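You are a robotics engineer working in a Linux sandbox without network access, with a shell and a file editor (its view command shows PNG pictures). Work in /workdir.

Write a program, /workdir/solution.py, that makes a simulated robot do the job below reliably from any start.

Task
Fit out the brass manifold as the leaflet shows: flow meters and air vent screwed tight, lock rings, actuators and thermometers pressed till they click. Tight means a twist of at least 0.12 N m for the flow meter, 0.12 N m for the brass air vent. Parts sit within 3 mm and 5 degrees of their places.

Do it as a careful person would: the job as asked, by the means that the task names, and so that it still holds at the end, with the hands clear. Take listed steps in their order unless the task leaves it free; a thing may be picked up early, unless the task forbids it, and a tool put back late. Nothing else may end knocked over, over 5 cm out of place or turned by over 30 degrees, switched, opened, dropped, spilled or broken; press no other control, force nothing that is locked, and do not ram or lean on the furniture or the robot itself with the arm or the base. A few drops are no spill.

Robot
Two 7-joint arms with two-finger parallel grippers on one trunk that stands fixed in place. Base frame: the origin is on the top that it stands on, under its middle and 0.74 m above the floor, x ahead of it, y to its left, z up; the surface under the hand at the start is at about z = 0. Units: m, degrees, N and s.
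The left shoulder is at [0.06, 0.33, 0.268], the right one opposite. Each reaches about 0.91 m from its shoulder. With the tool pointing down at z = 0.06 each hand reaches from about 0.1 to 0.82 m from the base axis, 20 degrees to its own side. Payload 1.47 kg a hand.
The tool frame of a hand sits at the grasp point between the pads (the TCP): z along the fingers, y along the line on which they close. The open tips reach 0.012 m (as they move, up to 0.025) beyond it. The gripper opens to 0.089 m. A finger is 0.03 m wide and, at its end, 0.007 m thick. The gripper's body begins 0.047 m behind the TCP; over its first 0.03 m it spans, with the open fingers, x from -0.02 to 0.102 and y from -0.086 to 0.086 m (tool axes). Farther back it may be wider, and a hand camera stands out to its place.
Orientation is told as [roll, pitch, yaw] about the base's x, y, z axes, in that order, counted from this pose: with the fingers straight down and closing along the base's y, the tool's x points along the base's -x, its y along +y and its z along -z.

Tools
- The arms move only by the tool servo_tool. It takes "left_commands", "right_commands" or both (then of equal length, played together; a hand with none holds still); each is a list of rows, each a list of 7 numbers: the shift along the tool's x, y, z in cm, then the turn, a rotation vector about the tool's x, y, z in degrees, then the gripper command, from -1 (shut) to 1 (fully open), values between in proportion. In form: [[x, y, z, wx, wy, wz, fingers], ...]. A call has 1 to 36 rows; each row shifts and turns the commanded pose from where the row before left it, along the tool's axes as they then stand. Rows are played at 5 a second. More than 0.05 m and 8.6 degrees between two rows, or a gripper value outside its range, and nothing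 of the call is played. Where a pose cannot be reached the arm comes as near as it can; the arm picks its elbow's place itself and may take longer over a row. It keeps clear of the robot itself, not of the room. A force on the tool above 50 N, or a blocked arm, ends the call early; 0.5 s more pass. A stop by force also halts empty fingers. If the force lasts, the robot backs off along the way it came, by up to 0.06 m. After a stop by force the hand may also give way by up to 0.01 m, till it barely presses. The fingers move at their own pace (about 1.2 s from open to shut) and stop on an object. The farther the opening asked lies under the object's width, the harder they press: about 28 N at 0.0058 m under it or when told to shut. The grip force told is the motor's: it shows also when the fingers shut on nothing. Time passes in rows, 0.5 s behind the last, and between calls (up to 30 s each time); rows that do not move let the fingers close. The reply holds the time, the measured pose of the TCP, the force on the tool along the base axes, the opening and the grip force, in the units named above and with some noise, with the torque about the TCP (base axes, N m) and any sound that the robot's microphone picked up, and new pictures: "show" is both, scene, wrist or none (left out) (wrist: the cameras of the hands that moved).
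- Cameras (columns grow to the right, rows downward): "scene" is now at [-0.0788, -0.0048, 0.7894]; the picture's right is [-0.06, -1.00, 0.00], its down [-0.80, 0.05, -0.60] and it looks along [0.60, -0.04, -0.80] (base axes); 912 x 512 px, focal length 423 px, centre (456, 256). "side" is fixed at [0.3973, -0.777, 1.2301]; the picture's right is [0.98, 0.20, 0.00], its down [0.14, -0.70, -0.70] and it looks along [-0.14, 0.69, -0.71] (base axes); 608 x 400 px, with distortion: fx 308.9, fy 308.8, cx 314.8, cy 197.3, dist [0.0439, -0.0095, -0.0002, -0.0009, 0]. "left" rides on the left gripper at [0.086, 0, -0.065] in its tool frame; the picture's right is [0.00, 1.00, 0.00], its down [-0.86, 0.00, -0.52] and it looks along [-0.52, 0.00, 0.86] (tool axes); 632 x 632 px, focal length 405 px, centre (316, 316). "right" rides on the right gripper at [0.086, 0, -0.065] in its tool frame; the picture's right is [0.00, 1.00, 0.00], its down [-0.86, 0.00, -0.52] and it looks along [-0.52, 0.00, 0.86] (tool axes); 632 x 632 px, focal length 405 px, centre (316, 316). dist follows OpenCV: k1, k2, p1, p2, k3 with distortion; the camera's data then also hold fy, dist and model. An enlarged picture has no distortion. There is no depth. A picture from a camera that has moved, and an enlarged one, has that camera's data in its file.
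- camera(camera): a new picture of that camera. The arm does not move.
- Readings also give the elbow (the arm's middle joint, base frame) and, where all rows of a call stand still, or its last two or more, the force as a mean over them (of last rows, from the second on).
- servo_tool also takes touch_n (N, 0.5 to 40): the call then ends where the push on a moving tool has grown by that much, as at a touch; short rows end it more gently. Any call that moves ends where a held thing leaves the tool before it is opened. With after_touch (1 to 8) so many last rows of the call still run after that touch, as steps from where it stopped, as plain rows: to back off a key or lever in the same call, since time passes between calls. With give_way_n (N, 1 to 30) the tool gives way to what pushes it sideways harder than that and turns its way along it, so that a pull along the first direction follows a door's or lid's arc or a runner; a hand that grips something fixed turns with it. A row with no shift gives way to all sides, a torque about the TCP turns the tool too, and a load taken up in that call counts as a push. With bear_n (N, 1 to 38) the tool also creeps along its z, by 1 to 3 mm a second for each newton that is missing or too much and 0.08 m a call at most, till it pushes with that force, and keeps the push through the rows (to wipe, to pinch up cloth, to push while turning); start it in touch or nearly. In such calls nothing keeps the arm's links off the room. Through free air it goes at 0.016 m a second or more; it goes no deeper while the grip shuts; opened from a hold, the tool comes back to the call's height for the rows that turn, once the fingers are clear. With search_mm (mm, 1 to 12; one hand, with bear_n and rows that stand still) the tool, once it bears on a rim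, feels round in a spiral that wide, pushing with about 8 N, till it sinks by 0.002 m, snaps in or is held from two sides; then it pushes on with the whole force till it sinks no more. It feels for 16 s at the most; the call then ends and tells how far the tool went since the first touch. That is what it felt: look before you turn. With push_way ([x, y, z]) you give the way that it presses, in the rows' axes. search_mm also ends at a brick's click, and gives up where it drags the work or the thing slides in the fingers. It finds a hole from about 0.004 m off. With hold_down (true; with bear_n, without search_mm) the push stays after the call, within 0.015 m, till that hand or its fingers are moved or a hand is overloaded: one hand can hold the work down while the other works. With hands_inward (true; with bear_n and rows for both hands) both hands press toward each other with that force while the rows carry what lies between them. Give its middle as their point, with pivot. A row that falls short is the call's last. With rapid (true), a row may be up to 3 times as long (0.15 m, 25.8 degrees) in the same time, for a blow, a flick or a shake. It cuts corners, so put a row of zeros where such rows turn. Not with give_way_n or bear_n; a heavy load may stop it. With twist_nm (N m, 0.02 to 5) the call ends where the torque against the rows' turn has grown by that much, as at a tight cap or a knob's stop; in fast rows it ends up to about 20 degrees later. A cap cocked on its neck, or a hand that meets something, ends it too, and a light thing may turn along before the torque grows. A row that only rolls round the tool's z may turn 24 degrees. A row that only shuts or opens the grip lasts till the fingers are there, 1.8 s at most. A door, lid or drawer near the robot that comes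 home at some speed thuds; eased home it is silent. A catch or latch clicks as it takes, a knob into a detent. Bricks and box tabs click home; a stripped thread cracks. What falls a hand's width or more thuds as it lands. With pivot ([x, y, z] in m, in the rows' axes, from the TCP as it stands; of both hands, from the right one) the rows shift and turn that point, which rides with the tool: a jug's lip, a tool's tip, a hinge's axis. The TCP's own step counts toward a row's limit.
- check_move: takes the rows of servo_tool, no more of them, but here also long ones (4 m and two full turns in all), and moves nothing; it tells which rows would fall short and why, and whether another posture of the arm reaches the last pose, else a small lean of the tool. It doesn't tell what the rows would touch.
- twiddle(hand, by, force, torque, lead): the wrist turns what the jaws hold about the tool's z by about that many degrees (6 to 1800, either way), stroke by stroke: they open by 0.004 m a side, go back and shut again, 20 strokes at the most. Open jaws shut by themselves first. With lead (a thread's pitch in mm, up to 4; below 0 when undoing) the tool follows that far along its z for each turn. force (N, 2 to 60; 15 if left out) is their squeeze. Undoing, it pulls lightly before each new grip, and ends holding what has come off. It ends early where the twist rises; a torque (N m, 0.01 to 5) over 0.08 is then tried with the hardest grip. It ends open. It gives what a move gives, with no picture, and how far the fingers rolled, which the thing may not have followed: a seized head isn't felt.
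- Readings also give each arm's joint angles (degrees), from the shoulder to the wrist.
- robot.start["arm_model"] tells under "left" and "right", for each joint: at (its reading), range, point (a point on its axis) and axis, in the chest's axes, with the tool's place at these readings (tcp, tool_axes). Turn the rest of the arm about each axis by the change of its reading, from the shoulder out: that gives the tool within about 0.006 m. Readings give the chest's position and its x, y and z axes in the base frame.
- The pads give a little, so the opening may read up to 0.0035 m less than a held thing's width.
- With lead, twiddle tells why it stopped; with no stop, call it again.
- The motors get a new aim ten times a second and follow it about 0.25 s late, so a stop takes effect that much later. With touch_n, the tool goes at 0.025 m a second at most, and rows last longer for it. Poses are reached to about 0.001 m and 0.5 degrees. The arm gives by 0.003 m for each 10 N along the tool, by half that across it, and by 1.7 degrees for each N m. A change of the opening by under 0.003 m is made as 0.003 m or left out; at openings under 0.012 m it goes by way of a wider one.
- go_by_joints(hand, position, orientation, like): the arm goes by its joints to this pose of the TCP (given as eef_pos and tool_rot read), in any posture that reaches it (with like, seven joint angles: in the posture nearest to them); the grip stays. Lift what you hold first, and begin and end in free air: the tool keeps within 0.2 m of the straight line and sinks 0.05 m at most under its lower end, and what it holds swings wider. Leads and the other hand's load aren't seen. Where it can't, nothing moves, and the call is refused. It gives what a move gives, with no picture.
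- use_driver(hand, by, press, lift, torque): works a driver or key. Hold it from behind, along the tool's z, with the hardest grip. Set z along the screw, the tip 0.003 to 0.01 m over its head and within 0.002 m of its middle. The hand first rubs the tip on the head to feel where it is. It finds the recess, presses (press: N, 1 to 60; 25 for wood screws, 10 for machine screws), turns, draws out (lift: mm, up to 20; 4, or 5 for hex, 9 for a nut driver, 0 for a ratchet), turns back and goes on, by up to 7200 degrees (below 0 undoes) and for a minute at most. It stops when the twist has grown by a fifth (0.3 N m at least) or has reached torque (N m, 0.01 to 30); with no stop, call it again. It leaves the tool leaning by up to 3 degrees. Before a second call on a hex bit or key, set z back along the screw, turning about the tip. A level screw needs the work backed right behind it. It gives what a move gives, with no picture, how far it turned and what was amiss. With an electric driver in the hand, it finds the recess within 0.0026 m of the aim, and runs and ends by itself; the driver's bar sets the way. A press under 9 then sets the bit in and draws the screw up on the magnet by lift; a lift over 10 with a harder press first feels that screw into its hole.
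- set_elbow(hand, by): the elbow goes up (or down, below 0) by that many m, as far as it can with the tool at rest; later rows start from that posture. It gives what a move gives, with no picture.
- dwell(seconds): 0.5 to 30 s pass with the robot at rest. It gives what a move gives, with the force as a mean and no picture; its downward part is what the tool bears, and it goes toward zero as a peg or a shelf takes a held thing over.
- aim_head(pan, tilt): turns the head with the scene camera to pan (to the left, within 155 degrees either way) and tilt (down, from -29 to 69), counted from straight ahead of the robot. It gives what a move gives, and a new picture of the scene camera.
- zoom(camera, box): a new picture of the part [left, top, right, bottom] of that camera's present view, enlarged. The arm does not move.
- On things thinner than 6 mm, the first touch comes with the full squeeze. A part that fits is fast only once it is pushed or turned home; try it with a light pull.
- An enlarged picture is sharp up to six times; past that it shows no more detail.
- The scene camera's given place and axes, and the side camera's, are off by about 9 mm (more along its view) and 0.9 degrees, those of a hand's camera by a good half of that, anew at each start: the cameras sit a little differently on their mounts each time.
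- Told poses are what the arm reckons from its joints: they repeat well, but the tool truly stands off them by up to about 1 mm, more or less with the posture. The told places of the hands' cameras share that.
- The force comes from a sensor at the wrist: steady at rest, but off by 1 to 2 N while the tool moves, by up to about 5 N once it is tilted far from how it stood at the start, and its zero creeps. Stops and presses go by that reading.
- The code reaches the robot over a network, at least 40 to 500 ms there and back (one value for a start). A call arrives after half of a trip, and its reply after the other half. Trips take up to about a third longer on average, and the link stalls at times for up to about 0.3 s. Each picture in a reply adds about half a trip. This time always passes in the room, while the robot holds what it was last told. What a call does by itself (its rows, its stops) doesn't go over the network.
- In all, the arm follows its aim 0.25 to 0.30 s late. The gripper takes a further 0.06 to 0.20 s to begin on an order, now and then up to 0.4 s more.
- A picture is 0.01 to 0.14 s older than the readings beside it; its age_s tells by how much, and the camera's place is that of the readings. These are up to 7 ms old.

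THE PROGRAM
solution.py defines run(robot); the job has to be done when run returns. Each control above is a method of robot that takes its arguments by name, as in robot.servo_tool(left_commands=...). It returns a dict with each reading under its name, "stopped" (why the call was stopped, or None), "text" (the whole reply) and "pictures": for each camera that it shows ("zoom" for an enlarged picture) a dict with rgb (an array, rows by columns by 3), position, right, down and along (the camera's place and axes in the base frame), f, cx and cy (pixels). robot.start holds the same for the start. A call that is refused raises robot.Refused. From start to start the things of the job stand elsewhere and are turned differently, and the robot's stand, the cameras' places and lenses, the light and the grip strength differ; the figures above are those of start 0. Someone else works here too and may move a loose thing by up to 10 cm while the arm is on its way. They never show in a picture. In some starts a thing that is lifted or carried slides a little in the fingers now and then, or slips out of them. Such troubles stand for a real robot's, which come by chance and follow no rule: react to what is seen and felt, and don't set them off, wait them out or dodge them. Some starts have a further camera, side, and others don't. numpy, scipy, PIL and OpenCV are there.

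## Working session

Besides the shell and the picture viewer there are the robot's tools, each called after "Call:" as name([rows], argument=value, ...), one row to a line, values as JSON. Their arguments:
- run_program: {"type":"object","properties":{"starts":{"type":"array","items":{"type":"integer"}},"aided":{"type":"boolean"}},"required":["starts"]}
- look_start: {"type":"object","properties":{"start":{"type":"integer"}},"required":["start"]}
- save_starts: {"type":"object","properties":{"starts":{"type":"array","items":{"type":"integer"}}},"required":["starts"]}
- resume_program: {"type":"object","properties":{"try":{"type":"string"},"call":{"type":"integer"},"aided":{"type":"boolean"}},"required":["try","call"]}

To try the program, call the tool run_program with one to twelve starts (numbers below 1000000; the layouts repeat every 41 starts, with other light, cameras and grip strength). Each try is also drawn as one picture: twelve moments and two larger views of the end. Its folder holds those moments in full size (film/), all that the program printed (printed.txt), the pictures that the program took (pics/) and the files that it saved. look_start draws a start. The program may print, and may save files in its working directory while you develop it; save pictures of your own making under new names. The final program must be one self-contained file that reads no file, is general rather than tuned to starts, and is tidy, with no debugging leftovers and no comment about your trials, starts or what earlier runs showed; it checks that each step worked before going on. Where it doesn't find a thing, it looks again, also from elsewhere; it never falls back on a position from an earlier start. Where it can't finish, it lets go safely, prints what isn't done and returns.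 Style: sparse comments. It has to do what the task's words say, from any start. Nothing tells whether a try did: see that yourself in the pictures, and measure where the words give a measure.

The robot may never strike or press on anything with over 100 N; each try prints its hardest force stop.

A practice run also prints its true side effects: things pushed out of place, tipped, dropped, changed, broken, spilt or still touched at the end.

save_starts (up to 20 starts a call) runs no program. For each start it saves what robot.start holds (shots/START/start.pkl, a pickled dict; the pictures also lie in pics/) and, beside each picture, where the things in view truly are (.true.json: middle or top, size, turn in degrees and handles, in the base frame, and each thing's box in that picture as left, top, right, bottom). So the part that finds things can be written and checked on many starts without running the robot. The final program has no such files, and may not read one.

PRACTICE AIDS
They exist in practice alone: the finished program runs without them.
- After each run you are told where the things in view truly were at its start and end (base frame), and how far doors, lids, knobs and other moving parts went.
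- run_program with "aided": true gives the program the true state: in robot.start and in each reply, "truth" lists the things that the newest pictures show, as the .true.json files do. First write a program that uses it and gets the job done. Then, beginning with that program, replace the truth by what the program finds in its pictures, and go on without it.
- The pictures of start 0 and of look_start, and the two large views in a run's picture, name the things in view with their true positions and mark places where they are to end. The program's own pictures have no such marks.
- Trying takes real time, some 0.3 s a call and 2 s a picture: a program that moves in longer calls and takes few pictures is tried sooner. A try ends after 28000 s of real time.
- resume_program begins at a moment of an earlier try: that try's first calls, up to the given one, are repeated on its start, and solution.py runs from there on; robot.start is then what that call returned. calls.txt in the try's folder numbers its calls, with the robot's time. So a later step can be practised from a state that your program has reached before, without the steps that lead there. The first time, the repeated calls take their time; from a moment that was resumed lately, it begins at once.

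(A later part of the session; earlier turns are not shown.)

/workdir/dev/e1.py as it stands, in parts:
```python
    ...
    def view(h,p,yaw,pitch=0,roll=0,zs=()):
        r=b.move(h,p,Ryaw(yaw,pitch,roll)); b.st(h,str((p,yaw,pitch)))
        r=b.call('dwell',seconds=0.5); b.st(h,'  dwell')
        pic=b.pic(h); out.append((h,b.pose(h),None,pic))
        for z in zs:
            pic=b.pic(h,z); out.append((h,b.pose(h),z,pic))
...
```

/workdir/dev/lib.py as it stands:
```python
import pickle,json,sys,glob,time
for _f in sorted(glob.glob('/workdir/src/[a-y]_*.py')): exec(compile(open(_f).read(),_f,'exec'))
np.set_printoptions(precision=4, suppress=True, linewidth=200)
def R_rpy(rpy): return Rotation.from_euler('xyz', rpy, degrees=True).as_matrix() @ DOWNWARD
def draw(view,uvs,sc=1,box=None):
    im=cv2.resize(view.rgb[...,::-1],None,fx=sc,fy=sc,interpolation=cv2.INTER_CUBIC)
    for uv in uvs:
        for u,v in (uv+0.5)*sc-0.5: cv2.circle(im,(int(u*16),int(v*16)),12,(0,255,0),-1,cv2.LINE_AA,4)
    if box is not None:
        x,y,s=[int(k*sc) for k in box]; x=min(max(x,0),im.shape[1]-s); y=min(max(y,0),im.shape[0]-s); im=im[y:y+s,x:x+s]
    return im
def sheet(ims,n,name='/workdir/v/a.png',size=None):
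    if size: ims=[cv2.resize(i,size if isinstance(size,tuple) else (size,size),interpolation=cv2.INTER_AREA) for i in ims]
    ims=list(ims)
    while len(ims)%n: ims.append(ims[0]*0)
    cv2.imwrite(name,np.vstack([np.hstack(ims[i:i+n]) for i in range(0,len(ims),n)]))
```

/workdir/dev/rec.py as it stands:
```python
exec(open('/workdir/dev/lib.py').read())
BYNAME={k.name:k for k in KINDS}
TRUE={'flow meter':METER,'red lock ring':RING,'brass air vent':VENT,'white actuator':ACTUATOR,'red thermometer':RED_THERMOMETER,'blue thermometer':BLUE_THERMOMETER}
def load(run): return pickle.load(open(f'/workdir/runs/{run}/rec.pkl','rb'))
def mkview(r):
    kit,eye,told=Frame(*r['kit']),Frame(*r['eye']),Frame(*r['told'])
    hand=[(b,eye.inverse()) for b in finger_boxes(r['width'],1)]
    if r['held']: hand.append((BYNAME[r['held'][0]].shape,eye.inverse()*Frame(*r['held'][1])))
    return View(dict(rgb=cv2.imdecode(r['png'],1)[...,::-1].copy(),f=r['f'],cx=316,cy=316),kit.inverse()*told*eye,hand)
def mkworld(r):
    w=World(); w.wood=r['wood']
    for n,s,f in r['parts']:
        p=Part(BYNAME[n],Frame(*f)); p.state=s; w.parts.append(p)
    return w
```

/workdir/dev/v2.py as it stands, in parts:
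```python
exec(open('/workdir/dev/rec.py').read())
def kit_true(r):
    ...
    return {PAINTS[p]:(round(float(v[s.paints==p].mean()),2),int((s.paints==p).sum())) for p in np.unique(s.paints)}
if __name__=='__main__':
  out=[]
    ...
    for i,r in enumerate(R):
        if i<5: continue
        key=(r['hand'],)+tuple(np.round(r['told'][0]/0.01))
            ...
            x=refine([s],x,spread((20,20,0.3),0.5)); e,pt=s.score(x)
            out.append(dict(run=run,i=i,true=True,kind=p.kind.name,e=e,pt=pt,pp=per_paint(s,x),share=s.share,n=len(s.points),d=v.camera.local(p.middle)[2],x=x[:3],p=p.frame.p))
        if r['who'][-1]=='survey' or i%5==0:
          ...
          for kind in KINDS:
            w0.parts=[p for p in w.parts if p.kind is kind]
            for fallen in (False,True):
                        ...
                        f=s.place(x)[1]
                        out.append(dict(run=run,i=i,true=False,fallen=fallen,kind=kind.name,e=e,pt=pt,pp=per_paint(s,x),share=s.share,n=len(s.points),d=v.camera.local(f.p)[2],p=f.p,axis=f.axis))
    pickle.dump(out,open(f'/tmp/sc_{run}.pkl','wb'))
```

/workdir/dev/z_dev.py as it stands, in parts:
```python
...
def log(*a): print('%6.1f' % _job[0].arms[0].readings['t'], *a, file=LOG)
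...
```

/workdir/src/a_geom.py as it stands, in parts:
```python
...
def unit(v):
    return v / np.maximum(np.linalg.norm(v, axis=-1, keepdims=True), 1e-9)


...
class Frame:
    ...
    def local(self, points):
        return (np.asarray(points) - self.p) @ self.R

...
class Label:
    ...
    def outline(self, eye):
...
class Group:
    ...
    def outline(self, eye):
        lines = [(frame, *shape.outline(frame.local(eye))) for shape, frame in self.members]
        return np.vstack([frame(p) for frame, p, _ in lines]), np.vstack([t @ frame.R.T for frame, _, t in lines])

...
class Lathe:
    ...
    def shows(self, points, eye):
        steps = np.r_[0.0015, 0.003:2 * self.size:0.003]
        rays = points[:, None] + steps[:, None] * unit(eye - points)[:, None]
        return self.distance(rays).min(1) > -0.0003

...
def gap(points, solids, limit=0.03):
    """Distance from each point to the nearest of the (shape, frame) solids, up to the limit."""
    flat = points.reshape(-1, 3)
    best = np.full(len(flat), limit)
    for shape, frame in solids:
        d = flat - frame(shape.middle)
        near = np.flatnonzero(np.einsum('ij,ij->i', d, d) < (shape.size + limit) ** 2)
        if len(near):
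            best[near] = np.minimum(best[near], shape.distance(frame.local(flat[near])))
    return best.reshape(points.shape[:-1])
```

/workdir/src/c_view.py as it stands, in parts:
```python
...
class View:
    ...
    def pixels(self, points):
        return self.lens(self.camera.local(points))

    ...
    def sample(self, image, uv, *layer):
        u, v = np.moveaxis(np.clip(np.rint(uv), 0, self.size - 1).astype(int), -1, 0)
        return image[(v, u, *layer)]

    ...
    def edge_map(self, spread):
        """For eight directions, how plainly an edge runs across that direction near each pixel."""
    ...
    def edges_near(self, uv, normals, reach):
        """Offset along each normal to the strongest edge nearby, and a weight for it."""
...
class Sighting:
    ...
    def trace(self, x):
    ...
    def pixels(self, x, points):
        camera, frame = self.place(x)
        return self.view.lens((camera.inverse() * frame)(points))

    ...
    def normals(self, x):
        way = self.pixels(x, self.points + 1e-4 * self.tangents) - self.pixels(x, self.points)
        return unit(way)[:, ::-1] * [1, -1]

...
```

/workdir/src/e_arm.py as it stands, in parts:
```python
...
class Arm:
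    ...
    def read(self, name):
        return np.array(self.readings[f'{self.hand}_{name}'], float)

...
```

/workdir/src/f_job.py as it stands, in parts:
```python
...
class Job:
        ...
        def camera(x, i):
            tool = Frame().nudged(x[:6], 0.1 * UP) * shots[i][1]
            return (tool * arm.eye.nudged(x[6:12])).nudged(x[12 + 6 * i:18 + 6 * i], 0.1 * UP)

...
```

```bash
cd /workdir && cat > /tmp/b.py <<'E'
import pickle,glob,numpy as np
np.set_printoptions(precision=3,suppress=True,linewidth=200)
O=[o for f in glob.glob('/tmp/sc_*.pkl') for o in pickle.load(open(f,'rb'))]
def gm(o): 
    v=[a for a,n in o['pp'].values() if n>=3]
    return float(np.exp(np.mean(np.log(np.array(v)+0.05)))) if v else 1
for k in dict.fromkeys(o['kind'] for o in O):
    T=[o for o in O if o['kind']==k and o['true'] and o['share']>0.5]; F=[o for o in O if o['kind']==k and not o['true'] and o['share']>0.5]
    print('==',k,len(T),len(F))
    for name,f in (('e',lambda o:o['e']),('pt',lambda o:o['pt']),('gm',gm),('e*pt',lambda o:o['e']*o['pt']),('e*gm',lambda o:o['e']*gm(o))):
        print('  ',name,'true pct 1,5,25,50',np.percentile([f(o) for o in T],[1,5,25,50]),'false 50,90,99,100',np.percentile([f(o) for o in F],[50,90,99,100]) if F else '')
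    for o in sorted(T,key=lambda o:o['e']*gm(o))[:3]: print('   T',o['run'][4:],o['i'],'e%.2f sh%.2f d%.2f'%(o['e'],o['share'],o['d']),o['pp'],o['p'])
    for o in sorted(F,key=lambda o:-o['e']*gm(o))[:4]: print('   F',o['run'][4:],o['i'],'e%.2f sh%.2f d%.2f'%(o['e'],o['share'],o['d']),o['pp'],o['p'],o['fallen'])
E
python3 /tmp/b.py
```

```text
== actuator 134 220
   e true pct 1,5,25,50 [0.202 0.446 0.703 0.802] false 50,90,99,100 [0.337 0.417 0.503 0.516]
   pt true pct 1,5,25,50 [0.002 0.185 0.843 0.902] false 50,90,99,100 [0.79  0.969 1.    1.   ]
   gm true pct 1,5,25,50 [0.052 0.133 0.926 0.977] false 50,90,99,100 [0.815 1.02  1.03  1.03 ]
   e*pt true pct 1,5,25,50 [0.001 0.096 0.591 0.72 ] false 50,90,99,100 [0.267 0.371 0.458 0.489]
   e*gm true pct 1,5,25,50 [0.013 0.068 0.65  0.781] false 50,90,99,100 [0.258 0.399 0.485 0.513]
   T start0 74 e0.17 sh1.00 d0.34 {'blue': (0.01, 13), 'white': (0.0, 87)} [0.084 0.225 0.012]
   T start22 46 e0.13 sh1.00 d0.26 {'blue': (0.02, 20), 'white': (0.05, 130)} [-0.076  0.224  0.012]
   T start22 103 e0.27 sh0.67 d0.29 {'blue': (0.0, 4), 'white': (0.02, 103)} [0.084 0.224 0.012]
   F start0 5 e0.51 sh0.83 d0.29 {'white': (0.96, 74)} [-0.202  0.12   0.021] True
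   F start22 49 e0.49 sh0.70 d0.29 {'white': (0.97, 59)} [-0.208  0.066  0.021] True
   F start0 80 e0.52 sh1.00 d0.39 {'white': (0.89, 75)} [-0.197  0.115  0.023] True
   F start0 80 e0.51 sh1.00 d0.39 {'white': (0.89, 75)} [-0.198  0.116  0.023] True
== red thermometer 43 78
   e true pct 1,5,25,50 [0.172 0.242 0.523 0.849] false 50,90,99,100 [0.313 0.427 0.495 0.497]
   pt true pct 1,5,25,50 [0.001 0.003 0.739 0.97 ] false 50,90,99,100 [0.434 0.742 0.977 0.999]
   gm true pct 1,5,25,50 [0.05  0.05  0.784 1.02 ] false 50,90,99,100 [0.465 0.786 1.027 1.05 ]
   e*pt true pct 1,5,25,50 [0.    0.001 0.339 0.825] false 50,90,99,100 [0.129 0.303 0.375 0.413]
   e*gm true pct 1,5,25,50 [0.009 0.015 0.36  0.869] false 50,90,99,100 [0.133 0.323 0.395 0.434]
   T start22 9 e0.15 sh1.00 d0.38 {'red': (0.0, 64), 'white': (0.0, 56)} [0.069 0.316 0.02 ]
   T start22 108 e0.20 sh1.00 d0.35 {'red': (0.01, 62), 'white': (0.0, 56)} [0.069 0.314 0.02 ]
   T start0 74 e0.30 sh1.00 d0.39 {'red': (0.0, 65), 'white': (0.0, 55)} [0.069 0.315 0.02 ]
   F start22 57 e0.41 sh0.58 d0.38 {'red': (1.0, 36)} [-0.094 -0.075  0.016] True
   F start22 49 e0.38 sh1.00 d0.30 {'red': (0.96, 106)} [-0.107 -0.075  0.014] True
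   F start22 49 e0.47 sh1.00 d0.28 {'red': (0.76, 92)} [-0.115 -0.103  0.044] True
   F start22 49 e0.50 sh1.00 d0.27 {'red': (0.87, 62), 'white': (0.51, 55)} [-0.104  0.062  0.012] False
== blue thermometer 50 114
   e true pct 1,5,25,50 [0.261 0.4   0.743 0.87 ] false 50,90,99,100 [0.31  0.377 0.528 0.556]
   pt true pct 1,5,25,50 [0.004 0.249 0.917 0.958] false 50,90,99,100 [0.458 0.617 0.656 0.835]
   gm true pct 1,5,25,50 [0.055 0.265 0.967 1.01 ] false 50,90,99,100 [0.437 0.604 0.677 0.89 ]
   e*pt true pct 1,5,25,50 [0.001 0.1   0.687 0.831] false 50,90,99,100 [0.154 0.183 0.251 0.295]
   e*gm true pct 1,5,25,50 [0.014 0.106 0.721 0.875] false 50,90,99,100 [0.145 0.182 0.271 0.314]
   T start0 9 e0.21 sh1.00 d0.38 {'blue': (0.01, 63), 'white': (0.01, 56)} [-0.002  0.308  0.02 ]
   T start22 21 e0.31 sh1.00 d0.40 {'blue': (0.0, 64), 'white': (0.0, 56)} [-0.009  0.314  0.02 ]
   T start22 106 e0.36 sh0.79 d0.19 {'blue': (0.31, 56), 'white': (0.15, 50)} [-0.011  0.314  0.02 ]
   F start0 21 e0.35 sh0.74 d0.25 {'blue': (0.84, 45)} [0.088 0.19  0.034] True
   F start0 10 e0.40 sh0.55 d0.26 {'blue': (0.63, 26)} [ 0.182 -0.422  0.022] True
   F start22 47 e0.56 sh0.52 d0.28 {'blue': (0.39, 50)} [ 0.189 -0.382  0.02 ] True
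   F start22 47 e0.55 sh0.52 d0.28 {'blue': (0.39, 50)} [ 0.189 -0.381  0.02 ] True
== flow meter 131 233
   e true pct 1,5,25,50 [0.218 0.3   0.554 0.677] false 50,90,99,100 [0.297 0.369 0.432 0.454]
   pt true pct 1,5,25,50 [0.27  0.324 0.548 0.655] false 50,90,99,100 [0.474 0.642 0.684 0.692]
   gm true pct 1,5,25,50 [0.106 0.188 0.365 0.565] false 50,90,99,100 [0.212 0.294 0.442 0.576]
   e*pt true pct 1,5,25,50 [0.069 0.103 0.308 0.449] false 50,90,99,100 [0.138 0.208 0.255 0.288]
   e*gm true pct 1,5,25,50 [0.024 0.067 0.217 0.353] false 50,90,99,100 [0.061 0.094 0.142 0.159]
   T start22 99 e0.15 sh0.85 d0.18 {'red': (0.0, 4), 'white': (0.0, 37), 'black': (0.97, 28), 'brass': (0.0, 5)} [-0.055 -0.051  0.09 ]
   T start22 104 e0.22 sh0.90 d0.18 {'red': (0.0, 3), 'white': (0.0, 43), 'black': (0.92, 28), 'brass': (0.0, 5)} [-0.055  0.049  0.09 ]
   T start22 115 e0.22 sh1.00 d0.18 {'red': (0.0, 3), 'white': (0.0, 51), 'black': (0.74, 26), 'brass': (0.98, 2)} [-0.056 -0.051  0.09 ]
   F start0 55 e0.31 sh1.00 d0.36 {'red': (0.0, 2), 'white': (0.89, 24), 'black': (0.17, 35), 'brass': (0.62, 19)} [-0.158 -0.205  0.016] True
   F start0 55 e0.33 sh1.00 d0.36 {'red': (0.0, 2), 'white': (0.41, 28), 'black': (0.18, 37), 'brass': (0.89, 19)} [-0.151 -0.23   0.013] True
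   F start22 105 e0.25 sh0.75 d0.33 {'white': (0.74, 17), 'black': (0.19, 38), 'brass': (0.96, 21)} [-0.147  0.041  0.008] True
   F start22 57 e0.36 sh0.95 d0.30 {'red': (0.0, 3), 'white': (0.63, 45), 'black': (0.74, 25), 'brass': (0.59, 12)} [-0.22   0.226  0.015] True
== lock ring 158 124
   e true pct 1,5,25,50 [0.199 0.272 0.58  0.75 ] false 50,90,99,100 [0.392 0.476 0.638 0.702]
   pt true pct 1,5,25,50 [0.    0.001 0.535 0.824] false 50,90,99,100 [0.44  0.573 0.703 0.72 ]
   gm true pct 1,5,25,50 [0.05  0.05  0.583 0.87 ] false 50,90,99,100 [0.49 0.62 0.75 0.77]
   e*pt true pct 1,5,25,50 [0.    0.001 0.314 0.604] false 50,90,99,100 [0.162 0.26  0.361 0.395]
   e*gm true pct 1,5,25,50 [0.012 0.018 0.342 0.637] false 50,90,99,100 [0.183 0.283 0.386 0.423]
   T start22 99 e0.19 sh1.00 d0.18 {'red': (0.0, 104)} [-0.055 -0.051  0.119]
   T start22 98 e0.19 sh1.00 d0.19 {'red': (0.01, 103)} [-0.055 -0.051  0.119]
   T start0 68 e0.23 sh1.00 d0.25 {'red': (0.0, 108)} [-0.055  0.     0.117]
   F start22 61 e0.56 sh0.75 d0.38 {'red': (0.7, 40)} [0.055 0.349 0.024] True
   F start22 61 e0.52 sh0.82 d0.37 {'red': (0.7, 45)} [0.069 0.345 0.026] True
   F start22 52 e0.51 sh0.66 d0.37 {'red': (0.7, 43)} [0.069 0.344 0.025] True
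   F start22 52 e0.47 sh0.66 d0.37 {'red': (0.72, 36)} [0.055 0.347 0.025] True
== air vent 66 175
   e true pct 1,5,25,50 [0.219 0.249 0.407 0.557] false 50,90,99,100 [0.283 0.424 0.545 0.674]
   pt true pct 1,5,25,50 [0.018 0.261 0.573 0.737] false 50,90,99,100 [0.339 0.796 0.956 0.978]
   gm true pct 1,5,25,50 [0.07  0.273 0.627 0.745] false 50,90,99,100 [0.406 0.75  1.003 1.03 ]
   e*pt true pct 1,5,25,50 [0.005 0.058 0.226 0.442] false 50,90,99,100 [0.086 0.209 0.418 0.544]
   e*gm true pct 1,5,25,50 [0.021 0.072 0.273 0.437] false 50,90,99,100 [0.098 0.239 0.438 0.514]
   T start0 87 e0.24 sh0.57 d0.29 {'brass': (0.02, 61)} [-0.056  0.116  0.09 ]
   T start0 42 e0.34 sh0.51 d0.17 {'brass': (0.02, 71)} [-0.088 -0.231  0.015]
   T start22 6 e0.19 sh1.00 d0.29 {'black': (1.0, 13), 'brass': (0.01, 118)} [-0.092 -0.229  0.015]
   F start22 47 e0.67 sh1.00 d0.26 {'black': (0.57, 10), 'brass': (0.89, 90)} [-0.091 -0.232  0.015] False
   F start0 81 e0.50 sh0.53 d0.27 {'brass': (0.96, 90)} [ 0.08  -0.073  0.012] False
   F start0 81 e0.42 sh0.78 d0.26 {'brass': (0.93, 108)} [ 0.078 -0.098  0.028] True
   F start22 40 e0.54 sh1.00 d0.31 {'black': (0.94, 11), 'brass': (0.46, 124)} [-0.092 -0.231  0.015] False
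```

```bash
cd /workdir && cat > /tmp/c.py <<'E'
exec(open('/workdir/dev/rec.py').read())
O=[o for f in glob.glob('/tmp/sc_*.pkl') for o in pickle.load(open(f,'rb'))]
T=sorted([o for o in O if o['true'] and o['share']>0.5],key=lambda o:o['e']*o['pt'])
print(len(T),sum(o['e']*o['pt']<0.25 for o in T))
RR={};ims=[]
for o in T[:96:4]:
    R=RR.setdefault(o['run'],None) or RR.__setitem__(o['run'],load(o['run'])) or RR[o['run']]
    v=mkview(R[o['i']]); k=BYNAME[o['kind']]; f=Frame(o['p'])
    uv=v.pixels(f(k.shape.outline(f.local(v.camera.p))[0])); c=uv.mean(0)
    im=draw(v,[uv[::2]],1.4,(c[0]-100,c[1]-100,200)).copy()
    cv2.putText(im,'%s %d %s %.2f %.2f'%(o['run'][9:],o['i'],o['kind'][:6],o['e'],o['pt']),(2,14),0,0.5,(255,255,255),1)
    ims.append(im)
sheet(ims,6,size=280)
E
python3 /tmp/c.py
```

```text
582 102
```

View /workdir/v/a.png

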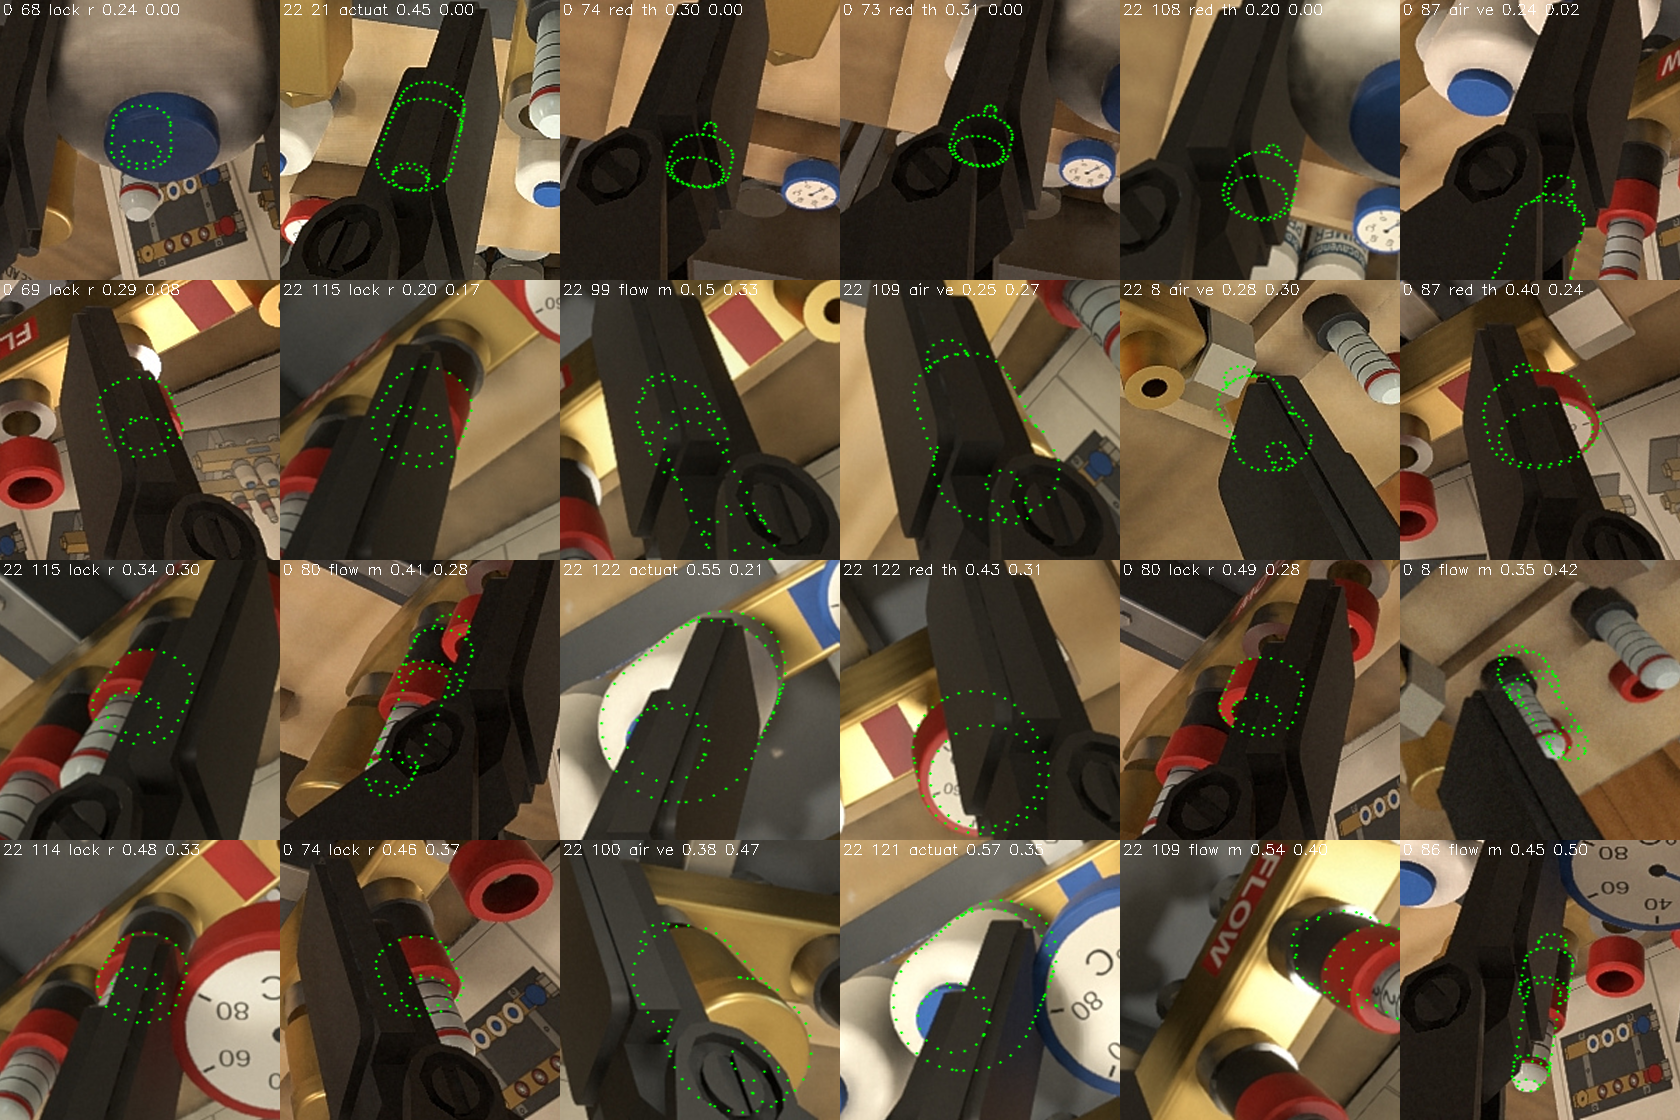

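```bash
cd /workdir && cat > /tmp/d.py <<'E'
exec(open('/workdir/dev/rec.py').read())
R=load('010_start0'); r=R[74]; v=mkview(r)
p=np.array([[0.069,0.315,0.045]])
print(v.pixels(p), v.shows(p,[]), r['width'])
ways=v.camera.p-p; steps=np.arange(0.002,0.4,0.004); rays=p[:,None]+steps[:,None]*unit(ways)[:,None]
S=[(s,v.camera*f) for s,f in v.hand]
print(gap(rays,S,0.03).min(), gap(rays,S,0).min(), gap(rays,S,0).dtype)
E
python3 /tmp/d.py
```

```text
[[186.9611 546.357 ]] [ True] 0.0513
-0.004970786190098331 0 int64
```

```bash
cd /workdir && sed -i 's/best = np.full(len(flat), limit)/best = np.full(len(flat), float(limit))/' src/a_geom.py && python3 - <<'E'
import re
s=open('/workdir/dev/v2.py').read()
s=s.replace("x=x[:3],p=p.frame.p))","x=x[:3],p=p.frame.p,F=(s.place(x)[1].p,s.place(x)[1].R),feat=features(s,x)))")
s=s.replace("p=f.p,axis=f.axis))","p=f.p,axis=f.axis,F=(f.p,f.R),feat=features(s,x)))")
s=s.replace("if __name__","""def features(s,x):
    if not s.trace(x): return None
    uv,n=s.pixels(x,s.points),s.normals(x)
    layer=np.rint(np.arctan2(n[:,1],n[:,0])*8/np.pi).astype(int)%8
    return dict(near=s.view.edges_near(uv,n,2.5),em=s.view.sample(s.view.edge_map(1),uv,layer),em2=s.view.sample(s.view.edge_map(2),uv,layer),
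        inner=s.view.sample(s.view.edge_map(1).max(-1),s.pixels(x,s.patches)),paints=s.paints,pv=s.view.sample(s.view.paints,s.pixels(x,s.patches)),
        tints=s.view.sample(s.view.tints(),s.pixels(x,s.patches)),px=s.view.focal/s.view.camera.local(s.place(x)[1].p)[2])
if __name__""")
s=s.replace("if i<5: continue","if i<5 or 'calibrate' in r['who'] or 'find_kit' in r['who']: continue")
s=s.replace("w0.parts=[p for p in w.parts if p.kind is kind]","w0.parts=[p for p in w.parts if p.kind is kind or p.frame.p[2]>0.08]")
open('/workdir/dev/v2.py','w').write(s)
E
export OMP_NUM_THREADS=1 OPENBLAS_NUM_THREADS=1
(time python3 dev/v2.py 010_start0; ) 2>&1 | tail -4 &
(time python3 dev/v2.py 010_start22) 2>&1 | tail -4; wait; python3 /tmp/b.py
```

```text
real	2m42.100s
user	2m37.312s
sys	0m0.535s

real	4m26.730s
user	4m22.084s
sys	0m0.646s
== actuator 118 180
   e true pct 1,5,25,50 [0.679 0.707 0.774 0.823] false 50,90,99,100 [0.327 0.415 0.496 0.515]
   pt true pct 1,5,25,50 [0.81  0.844 0.911 0.957] false 50,90,99,100 [0.798 0.976 1.    1.   ]
   gm true pct 1,5,25,50 [0.903 0.927 0.98  1.01 ] false 50,90,99,100 [0.865 1.02  1.03  1.03 ]
   e*pt true pct 1,5,25,50 [0.571 0.626 0.725 0.768] false 50,90,99,100 [0.251 0.363 0.428 0.435]
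   e*gm true pct 1,5,25,50 [0.632 0.68  0.776 0.822] false 50,90,99,100 [0.198 0.388 0.452 0.458]
   T start0 82 e0.73 sh1.00 d0.25 {'blue': (0.94, 19), 'white': (0.71, 92)} [0.083 0.226 0.012]
   T start22 5 e0.69 sh1.00 d0.23 {'blue': (0.97, 19), 'white': (0.77, 94)} [0.084 0.225 0.012]
   T start22 95 e0.70 sh1.00 d0.23 {'blue': (0.98, 19), 'white': (0.75, 105)} [0.084 0.225 0.012]
   F start22 50 e0.45 sh0.71 d0.34 {'white': (0.96, 88)} [-0.22   0.001  0.054] True
   F start0 80 e0.51 sh0.91 d0.39 {'white': (0.83, 73)} [-0.198  0.118  0.023] True
   F start0 80 e0.51 sh0.91 d0.39 {'white': (0.83, 71)} [-0.198  0.117  0.023] True
   F start22 50 e0.45 sh0.72 d0.34 {'white': (0.96, 82)} [-0.22   0.     0.054] True
== red thermometer 31 54
   e true pct 1,5,25,50 [0.798 0.811 0.848 0.867] false 50,90,99,100 [0.278 0.385 0.438 0.445]
   pt true pct 1,5,25,50 [0.906 0.934 0.963 0.971] false 50,90,99,100 [0.356 0.561 0.786 0.804]
   gm true pct 1,5,25,50 [0.956 0.984 1.012 1.02 ] false 50,90,99,100 [0.346 0.609 0.834 0.85 ]
   e*pt true pct 1,5,25,50 [0.723 0.758 0.817 0.845] false 50,90,99,100 [0.096 0.21  0.306 0.311]
   e*gm true pct 1,5,25,50 [0.763 0.799 0.86  0.888] false 50,90,99,100 [0.107 0.23  0.328 0.331]
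   T start22 94 e0.79 sh0.51 d0.34 {'red': (0.84, 39), 'white': (0.97, 37)} [0.069 0.315 0.02 ]
   T start0 15 e0.80 sh0.89 d0.35 {'red': (0.85, 61), 'white': (0.98, 56)} [0.07  0.314 0.02 ]
   T start22 113 e0.82 sh1.00 d0.12 {'red': (0.97, 55), 'white': (0.94, 55)} [0.069 0.314 0.02 ]
   F start22 25 e0.40 sh0.66 d0.32 {'red': (0.77, 62)} [-0.029 -0.297  0.014] True
   F start22 25 e0.43 sh0.70 d0.30 {'red': (0.7, 79)} [-0.024 -0.297  0.034] True
   F start22 30 e0.36 sh0.56 d0.12 {'red': (0.74, 28)} [ 0.025 -0.321  0.033] True
   F start22 30 e0.32 sh0.56 d0.12 {'red': (0.8, 53)} [ 0.023 -0.275  0.032] True
== blue thermometer 42 112
   e true pct 1,5,25,50 [0.789 0.807 0.868 0.884] false 50,90,99,100 [0.31  0.382 0.536 0.556]
   pt true pct 1,5,25,50 [0.887 0.905 0.95  0.961] false 50,90,99,100 [0.46  0.62  0.659 0.837]
   gm true pct 1,5,25,50 [0.937 0.954 1.    1.01 ] false 50,90,99,100 [0.437 0.619 0.709 0.89 ]
   e*pt true pct 1,5,25,50 [0.738 0.755 0.813 0.845] false 50,90,99,100 [0.154 0.198 0.268 0.296]
   e*gm true pct 1,5,25,50 [0.779 0.798 0.857 0.888] false 50,90,99,100 [0.146 0.204 0.291 0.314]
   T start22 108 e0.79 sh0.90 d0.35 {'blue': (0.88, 65), 'white': (0.96, 55)} [-0.011  0.314  0.02 ]
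   T start0 78 e0.79 sh0.88 d0.17 {'blue': (0.95, 59), 'white': (0.97, 55)} [-0.011  0.315  0.02 ]
   T start22 61 e0.81 sh0.69 d0.35 {'blue': (0.91, 60), 'white': (0.97, 51)} [-0.011  0.315  0.02 ]
   F start0 21 e0.35 sh0.74 d0.25 {'blue': (0.84, 45)} [0.088 0.19  0.034] True
   F start22 52 e0.45 sh0.70 d0.34 {'blue': (0.6, 72)} [-0.103  0.257  0.014] True
   F start22 61 e0.42 sh0.66 d0.34 {'blue': (0.62, 68)} [-0.104  0.258  0.014] True
   F start0 10 e0.40 sh0.55 d0.26 {'blue': (0.64, 26)} [ 0.182 -0.422  0.022] True
== flow meter 86 130
   e true pct 1,5,25,50 [0.653 0.672 0.73  0.78 ] false 50,90,99,100 [0.275 0.361 0.428 0.443]
   pt true pct 1,5,25,50 [0.697 0.738 0.782 0.82 ] false 50,90,99,100 [0.431 0.634 0.738 0.755]
   gm true pct 1,5,25,50 [0.363 0.444 0.797 0.865] false 50,90,99,100 [0.193 0.339 0.529 0.632]
   e*pt true pct 1,5,25,50 [0.485 0.525 0.58  0.641] false 50,90,99,100 [0.123 0.195 0.225 0.264]
   e*gm true pct 1,5,25,50 [0.271 0.336 0.599 0.648] false 50,90,99,100 [0.046 0.107 0.16  0.188]
   T start0 41 e0.75 sh1.00 d0.19 {'red': (0.02, 3), 'white': (0.95, 55), 'black': (0.53, 16)} [ 0.092 -0.231  0.015]
   T start0 55 e0.73 sh1.00 d0.21 {'red': (0.01, 4), 'white': (0.94, 74), 'black': (0.83, 22)} [ 0.092 -0.231  0.015]
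   T start0 45 e0.76 sh1.00 d0.19 {'red': (0.03, 4), 'white': (0.94, 52), 'black': (0.57, 15)} [ 0.032 -0.231  0.015]
   F start0 21 e0.36 sh0.58 d0.30 {'red': (0.0, 2), 'white': (0.83, 44), 'black': (0.27, 9)} [-0.241  0.134  0.013] True
   F start0 55 e0.31 sh1.00 d0.36 {'red': (0.0, 2), 'white': (0.89, 24), 'black': (0.19, 35), 'brass': (0.59, 19)} [-0.158 -0.205  0.016] True
   F start0 55 e0.33 sh1.00 d0.36 {'red': (0.0, 2), 'white': (0.41, 28), 'black': (0.19, 37), 'brass': (0.88, 19)} [-0.151 -0.23   0.013] True
   F start0 65 e0.32 sh0.82 d0.32 {'red': (0.0, 2), 'white': (0.87, 36), 'black': (0.17, 28), 'brass': (0.48, 5)} [-0.181  0.184 -0.   ] False
== air vent 37 139
   e true pct 1,5,25,50 [0.45  0.544 0.622 0.671] false 50,90,99,100 [0.278 0.442 0.555 0.697]
   pt true pct 1,5,25,50 [0.724 0.734 0.807 0.891] false 50,90,99,100 [0.298 0.54  0.942 0.982]
   gm true pct 1,5,25,50 [0.612 0.66  0.763 0.886] false 50,90,99,100 [0.329 0.613 0.996 1.03 ]
   e*pt true pct 1,5,25,50 [0.358 0.451 0.513 0.57 ] false 50,90,99,100 [0.073 0.142 0.236 0.568]
   e*gm true pct 1,5,25,50 [0.355 0.41  0.465 0.558] false 50,90,99,100 [0.075 0.165 0.274 0.535]
   T start22 37 e0.40 sh0.91 d0.06 {'black': (0.7, 11), 'brass': (0.88, 63)} [-0.093 -0.23   0.015]
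   T start0 10 e0.62 sh1.00 d0.26 {'black': (0.36, 13), 'brass': (0.93, 116)} [-0.089 -0.231  0.015]
   T start0 45 e0.62 sh0.98 d0.25 {'black': (0.45, 11), 'brass': (0.84, 111)} [-0.088 -0.231  0.015]
   F start22 47 e0.70 sh0.85 d0.26 {'black': (0.57, 10), 'brass': (0.9, 87)} [-0.091 -0.232  0.015] False
   F start22 5 e0.57 sh1.00 d0.29 {'black': (0.94, 6), 'brass': (0.21, 115)} [-0.223  0.278  0.016] True
   F start22 95 e0.53 sh0.54 d0.30 {'black': (0.58, 5), 'brass': (0.3, 78)} [-0.25   0.275  0.014] True
   F start22 20 e0.25 sh1.00 d0.39 {'brass': (0.93, 141)} [-0.075 -0.363  0.03 ] True
== lock ring 115 3
   e true pct 1,5,25,50 [0.741 0.766 0.813 0.84 ] false 50,90,99,100 [0.329 0.37  0.38  0.381]
   pt true pct 1,5,25,50 [0.797 0.86  0.919 0.944] false 50,90,99,100 [0.418 0.54  0.567 0.57 ]
   gm true pct 1,5,25,50 [0.843 0.907 0.97  0.99 ] false 50,90,99,100 [0.47  0.59  0.617 0.62 ]
   e*pt true pct 1,5,25,50 [0.615 0.691 0.749 0.793] false 50,90,99,100 [0.136 0.201 0.215 0.217]
   e*gm true pct 1,5,25,50 [0.65  0.729 0.791 0.833] false 50,90,99,100 [0.151 0.219 0.234 0.236]
   T start22 37 e0.73 sh0.74 d0.11 {'red': (0.79, 85)} [-0.112 -0.282  0.012]
   T start22 115 e0.75 sh0.52 d0.20 {'red': (0.81, 53)} [-0.056  0.049  0.117]
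   T start22 114 e0.77 sh0.59 d0.22 {'red': (0.83, 63)} [-0.055  0.049  0.117]
   F start22 52 e0.38 sh1.00 d0.40 {'red': (0.57, 102)} [0.213 0.336 0.   ] False
   F start22 105 e0.33 sh0.56 d0.26 {'red': (0.41, 45)} [0.085 0.303 0.026] True
   F start22 105 e0.32 sh0.53 d0.26 {'red': (0.42, 44)} [0.081 0.299 0.025] True
```

```bash
cd /workdir && sed -n '90,106p;392,419p' runs/010_start22/log.txt | sed -E 's/q \[[^]]*\]//' | cut -c1-190; echo; for s in 0 22 32; do grep -B2 "snap" runs/010_start$s/log.txt | grep -o "F \[[^]]*\]" | awk '{printf "%s ", $NF} NR%2==0{printf "| "}'; echo; done; ls runs/009_start*/ | head -30
```

```text
 126.2 == hold foot [0.2 0.4 0.3] turn [-0.1  0.6  0. ]
 126.2 == align 0.1s (array([-0.6, -0.4, -0.2]), array([-0.,  0., -0.]))
 128.6   r servo 4 {'touch_n': 6} p [-54.9  50.3 150.1] F [-0.  -0.2 -0.4] M-0.01 w25.7  true-believed [-0.3 -0.7  0.2] tilt 1
 129.8   r servo 1 {'touch_n': 10} p [-54.   50.8 149.1] F [-0.2 -0.2 -0.3] M-0.01 w25.7  true-believed [-0.1 -0.2  0.2] tilt 1
 131.0   r servo 1 {'touch_n': 10} p [-54.7  50.7 149.8] F [-0.1  0.  -0.1] M-0.01 w25.7  true-believed [-0.5 -0.1  0.5] tilt 1
 133.5   r servo 6 {'touch_n': 4} p [-55.   50.5 139.6] F [-0.2 -0.3  0.4] M-0.03 w25.7  true-believed [-0.2 -0.8 -0.3] tilt 0
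 133.5      >> stopped in row 6 (right hand): the force on the tool changed by as much as was asked; the commanded pose now l  
 133.5 == screw ['', array([-55. ,  50. ,  97.5])]
 199.2   r twidd  {'by': 1440} p [-55.1  49.9 135.8] F [-0.2  0.   0. ] M-0.01 w38.4  
 199.2      >>   1060.0
 220.9   r twidd  {'by': 1440} p [-55.1  50.  135.3] F [ 0.  -0.   0.1] M-0.01 w38.4  
 220.9      >> the twist at the wrist rose to the torque asked for  1.0
 222.3   r servo 2  p [-54.9  50.  150.9] F [-0.2  0.1  0.1] M-0.01 w38.4  
 224.1   r servo 3  p [-55.   50.7 206. ] F [-0.  -0.4 -0.1] M-0.01 w38.4  
 225.3   r servo 1  p [-54.9  50.5 205.8] F [-0.1 -0.6 -0.2] M-0.01 w38.4  
 225.3 VIEW 15 ['g', 'fit', 'inspect']
 225.3 == search 1.0s ('air vent', False, (array([ -90.1, -230.8,   15. ]), array([-0.,  0.,  1.])))
 713.4 == hold foot [-0.3  0.3  0.1] turn [-0.  -0.4 -0. ]
 713.4 == align 0.2s (array([ 0.2, -0.3,  0.1]), array([-0.,  0., -0.]))
 715.4   r servo 2 {'touch_n': 6} p [-54.8 -49.8 190.7] F [ 0.   0.6 -0.3] M-0.01 w26.9  true-believed [-0.5 -0.4  0. ] tilt 0
 716.6   r servo 1 {'touch_n': 10} p [-54.6 -48.7 191.1] F [ 0.2  0.4 -0.2] M-0.01 w26.9  true-believed [-0.9 -0.5 -0.4] tilt 1
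 717.8   r servo 1 {'touch_n': 10} p [-54.5 -48.6 190.9] F [ 0.1  0.3 -0.3] M-0.01 w26.9  true-believed [-0.8 -0.6 -0.2] tilt 0
 719.0   r servo 1 {'touch_n': 10} p [-54.7 -49.7 190.7] F [ 0.1  0.3 -0.5] M0.00 w26.9  true-believed [-0.6 -0.5  0. ] tilt 0
 725.0   r servo 24 {'touch_n': 4} p [-54.6 -49.5 145.4] F [-0.1  0.4  0.1] M0.00 w26.9  true-believed [-0.9 -0.6  0.3] tilt 0
 725.0      >> stopped in row 24 (right hand): the force on the tool changed by as much as was asked; the commanded pose now   
 725.0 == press ['right', '']
 726.6   r servo 3 {'touch_n': 12} p [-54.5 -49.4 145.4] F [-2.3 -1.2  4.3] M-0.01 w26.9  true-believed [-0.   0.3  0.3] tilt 0
 728.2   r servo 3 {'touch_n': 12} p [-54.4 -49.3 145.3] F [-4.4 -2.2  8.6] M0.00 w26.9  true-believed [-0.1  0.2 -0.6] tilt 0
 729.9   r servo 3 {'touch_n': 12} p [-54.4 -49.4 145.3] F [-4.3 -1.4 11.7] M-0.01 w26.9  true-believed [-0.2  0.2 -0.6] tilt 0
 731.5   r servo 3 {'touch_n': 12} p [-54.5 -49.4 145.2] F [-4.7 -2.2 15.1] M0.00 w26.9  true-believed [-0.2  0.2 -0.5] tilt 1
 733.1   r servo 3 {'touch_n': 12} p [-54.6 -49.5 145.2] F [-3.6 -1.3 18.3] M0.00 w26.9  true-believed [-0.1  0.2 -0.5] tilt 1
 734.8   r servo 3 {'touch_n': 12} p [-54.6 -49.5 144.9] F [-3.4 -1.6 21.4] M-0.01 w26.9  true-believed [-0.2  0.1 -0.2] tilt 1
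 736.4   r servo 3 {'touch_n': 12} p [-54.7 -49.5 144.1] F [-2.5 -0.9 21.9] M0.00 w26.9  true-believed [-0.2  0.1  0.6] tilt 0
 738.0   r servo 3 {'touch_n': 12} p [-54.8 -49.3 141.8] F [-0.8 -0.2 22.4] M0.00 w26.9  true-believed [-0.2 -0.1  2.9] tilt 0
 739.6   r servo 3 {'touch_n': 12} p [-54.9 -49.3 138.7] F [ 1.2  0.5 22. ] M0.00 w26.9  true-believed [-1.1 -0.   6. ] tilt 0
 741.3   r servo 3 {'touch_n': 12} p [-54.7 -48.9 135.4] F [-0.4 -0.1 22.4] M0.00 w26.9  true-believed [-1.3 -0.4  9.3] tilt 0
 742.7   r servo 2  p [-55.2 -49.4 135.5] F [ 5.3  2.5 10.3] M0.01 w26.9  true-believed [-0.7 -0.9  9.2] tilt 0
 744.1   r servo 2  p [-55.2 -49.6 135.5] F [4.4 2.5 5.5] M0.00 w26.9  true-believed [-0.6 -0.7 10.2] tilt 1
 745.5   r servo 2  p [-55.2 -49.7 135.5] F [3.8 2.7 3.5] M0.00 w26.9  true-believed [-0.5 -0.5 10.2] tilt 1
 747.0   r servo 2  p [-55.1 -49.6 135.6] F [2.2 1.1 3.3] M0.00 w26.9  true-believed [-0.6 -0.6 10.1] tilt 1
 748.4   r servo 2  p [-55.1 -49.6 135.6] F [3.1 1.5 2.1] M0.00 w26.9  true-believed [-0.5 -0.6 10.1] tilt 1
 750.2   r servo 1  p [-55.1 -49.6 135.5] F [ 0.1 -0.1 -0.3] M0.00 w34.3  
 750.2 SETBACK the lock ring did not click
 751.7   r servo 2  p [-57.1 -50.6 148.7] F [ 0.4  0.1 -0.6] M-0.01 w34.3  
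 753.3   r servo 3  p [-55.3 -48.8 198.7] F [ 0.2  0.4 -0.5] M0.00 w34.3  

29.3] 26.5] | 15.8] 20.1] | 25.5] 29.1] | 12.2] 15.7] | ] 21.7] | 16.2] 13.9] | 
23.1] 22.5] | 23.4] ] | 27.6] 29.7] | 27.3] 28.7] | ] ] | 22.7] 0.4] | 25.7] 1.3] | 
30.5] 33.2] | 23.6] 25.1] | 22.1] 24.9] | 22.8] 26.2] | 24.1] 26.6] | 15.4] 19.2] | ] 19.7] | 21.3] 18.8] | 
runs/009_start0/:
calls.txt
film
film.png
pics
printed.txt
solution.py

runs/009_start13/:
calls.txt
film
film.png
pics
printed.txt
solution.py

runs/009_start5/:
calls.txt
film
film.png
pics
printed.txt
solution.py

runs/009_start6/:
calls.txt
film
film.png
pics
printed.txt
```

```bash
cd /workdir && grep -n -i -E "left the|slip|thud" runs/009_start*/printed.txt runs/00[5-8]*/printed.txt | cut -c1-260 | head -20; sed -n 1,200p dev/e4.py | head -80
```

```text
runs/009_start5/printed.txt:10:STOPPED stopped in row 3 (left hand): the held thing left the tool; the commanded pose is now the measured one
runs/009_start6/printed.txt:5:STOPPED stopped in row 5 (right hand): the held thing left the tool; the commanded pose is now the measured one
runs/007_start0/printed.txt:26:STOPPED stopped in row 4 (right hand): the held thing left the tool; the commanded pose is now the measured one
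def G(w): return float(np.clip(2*w/0.089-1,-1,1))
def tip(w): return 0.012+0.055*(np.sqrt(1-(0.645-(0.089-w)/0.11)**2)-0.7643)
def run(robot):
    t0=time.time()
    b=Bot(robot)
    K={h:Kin(robot.start,h) for h in ('left','right')}
    def goj(h,p,R):
        q,e=K[h].ik(np.array(p),R,np.radians([0,10,0,90,0,80,0]),rest=0)
        r=b.call('go_by_joints',hand=h,position=list(map(float,p)),orientation=list(map(float,rpy_R(R))),like=list(map(float,np.degrees(q))))
    b.move('left',[0.42,0.3,0.38]); b.move('right',[0.42,-0.3,0.38])
    goj('left',[0.45,0.4,0.33],Ryaw(180)); goj('right',[0.45,-0.4,0.33],Ryaw(180))
    b.call('camera',camera='scene')
    T0=list(robot.start['truth'])
    def near(n,p):
        c=[t for t in b.last['truth'] if t['name']==n]
        return min(c,key=lambda t:np.linalg.norm(np.array(t['centre'])-p)) if c else None
    S={'flow meter':(0.026,0.030),'red lock ring':(0.027,0.014),'brass air vent':(0.038,0.040),'white actuator':(0.043,0.034),'red thermometer':(0.041,0.04),'blue thermometer':(0.041,0.04)}
    for n,(w,zt) in S.items():
        for t in [t for t in T0 if t['name']==n]:
            c=np.array(t['centre']); h='left' if c[1]>0 else 'right'; R=Ryaw(180); z=zt+tip(w)
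            b.g[h]=G(w+0.014)
            b.move(h,[c[0],c[1],z+0.08],R,show='none')
            t1=near(n,c)
            if t1 is None: print(n,'not in truth'); t1=t
            if np.linalg.norm(np.array(t1['centre'])-c)>0.002:
                print('MOVED',n,c,t1,b.last['t']); c=np.array(t1['centre'])
                if t1['tilt']>10: continue
                b.move(h,[c[0],c[1],z+0.08],R)
            b.move(h,[c[0],c[1],z],R,step=0.03); b.grip(h,-1)
            def rel():
                p=b.pose(h)[0]; u=near(n,p)
                return '-' if u is None else f"{((np.array(u['centre'])-p)*1000).round(0)} {u['tilt']} w{b.last[h+'_grip_width']}"
            s=[rel()]
            r=b.move(h,[c[0],c[1],z+0.14],R,step=0.02); s.append(rel())
            if not r['stopped']:
                r=b.move(h,[c[0],c[1]*0.5,z+0.14],R,step=0.03); s.append(rel())
            if not r['stopped']:
                r=b.move(h,[c[0],c[1],z+0.14],R,step=0.03); s.append(rel())
            if not r['stopped']:
                r=b.move(h,[c[0],c[1],z+0.003],R,step=0.03); s.append(rel())
            if r['stopped']:
                b.st(h,'lost'); b.call('dwell',seconds=1); b.call('camera',camera='scene'); print('   ',near(n,c),r.get('heard'))
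            print(b.last['t'],n,' | '.join(s))
            b.grip(h,G(w+0.014)); b.move(h,[c[0],c[1],z+0.08],R)
    print('real',time.time()-t0)
```

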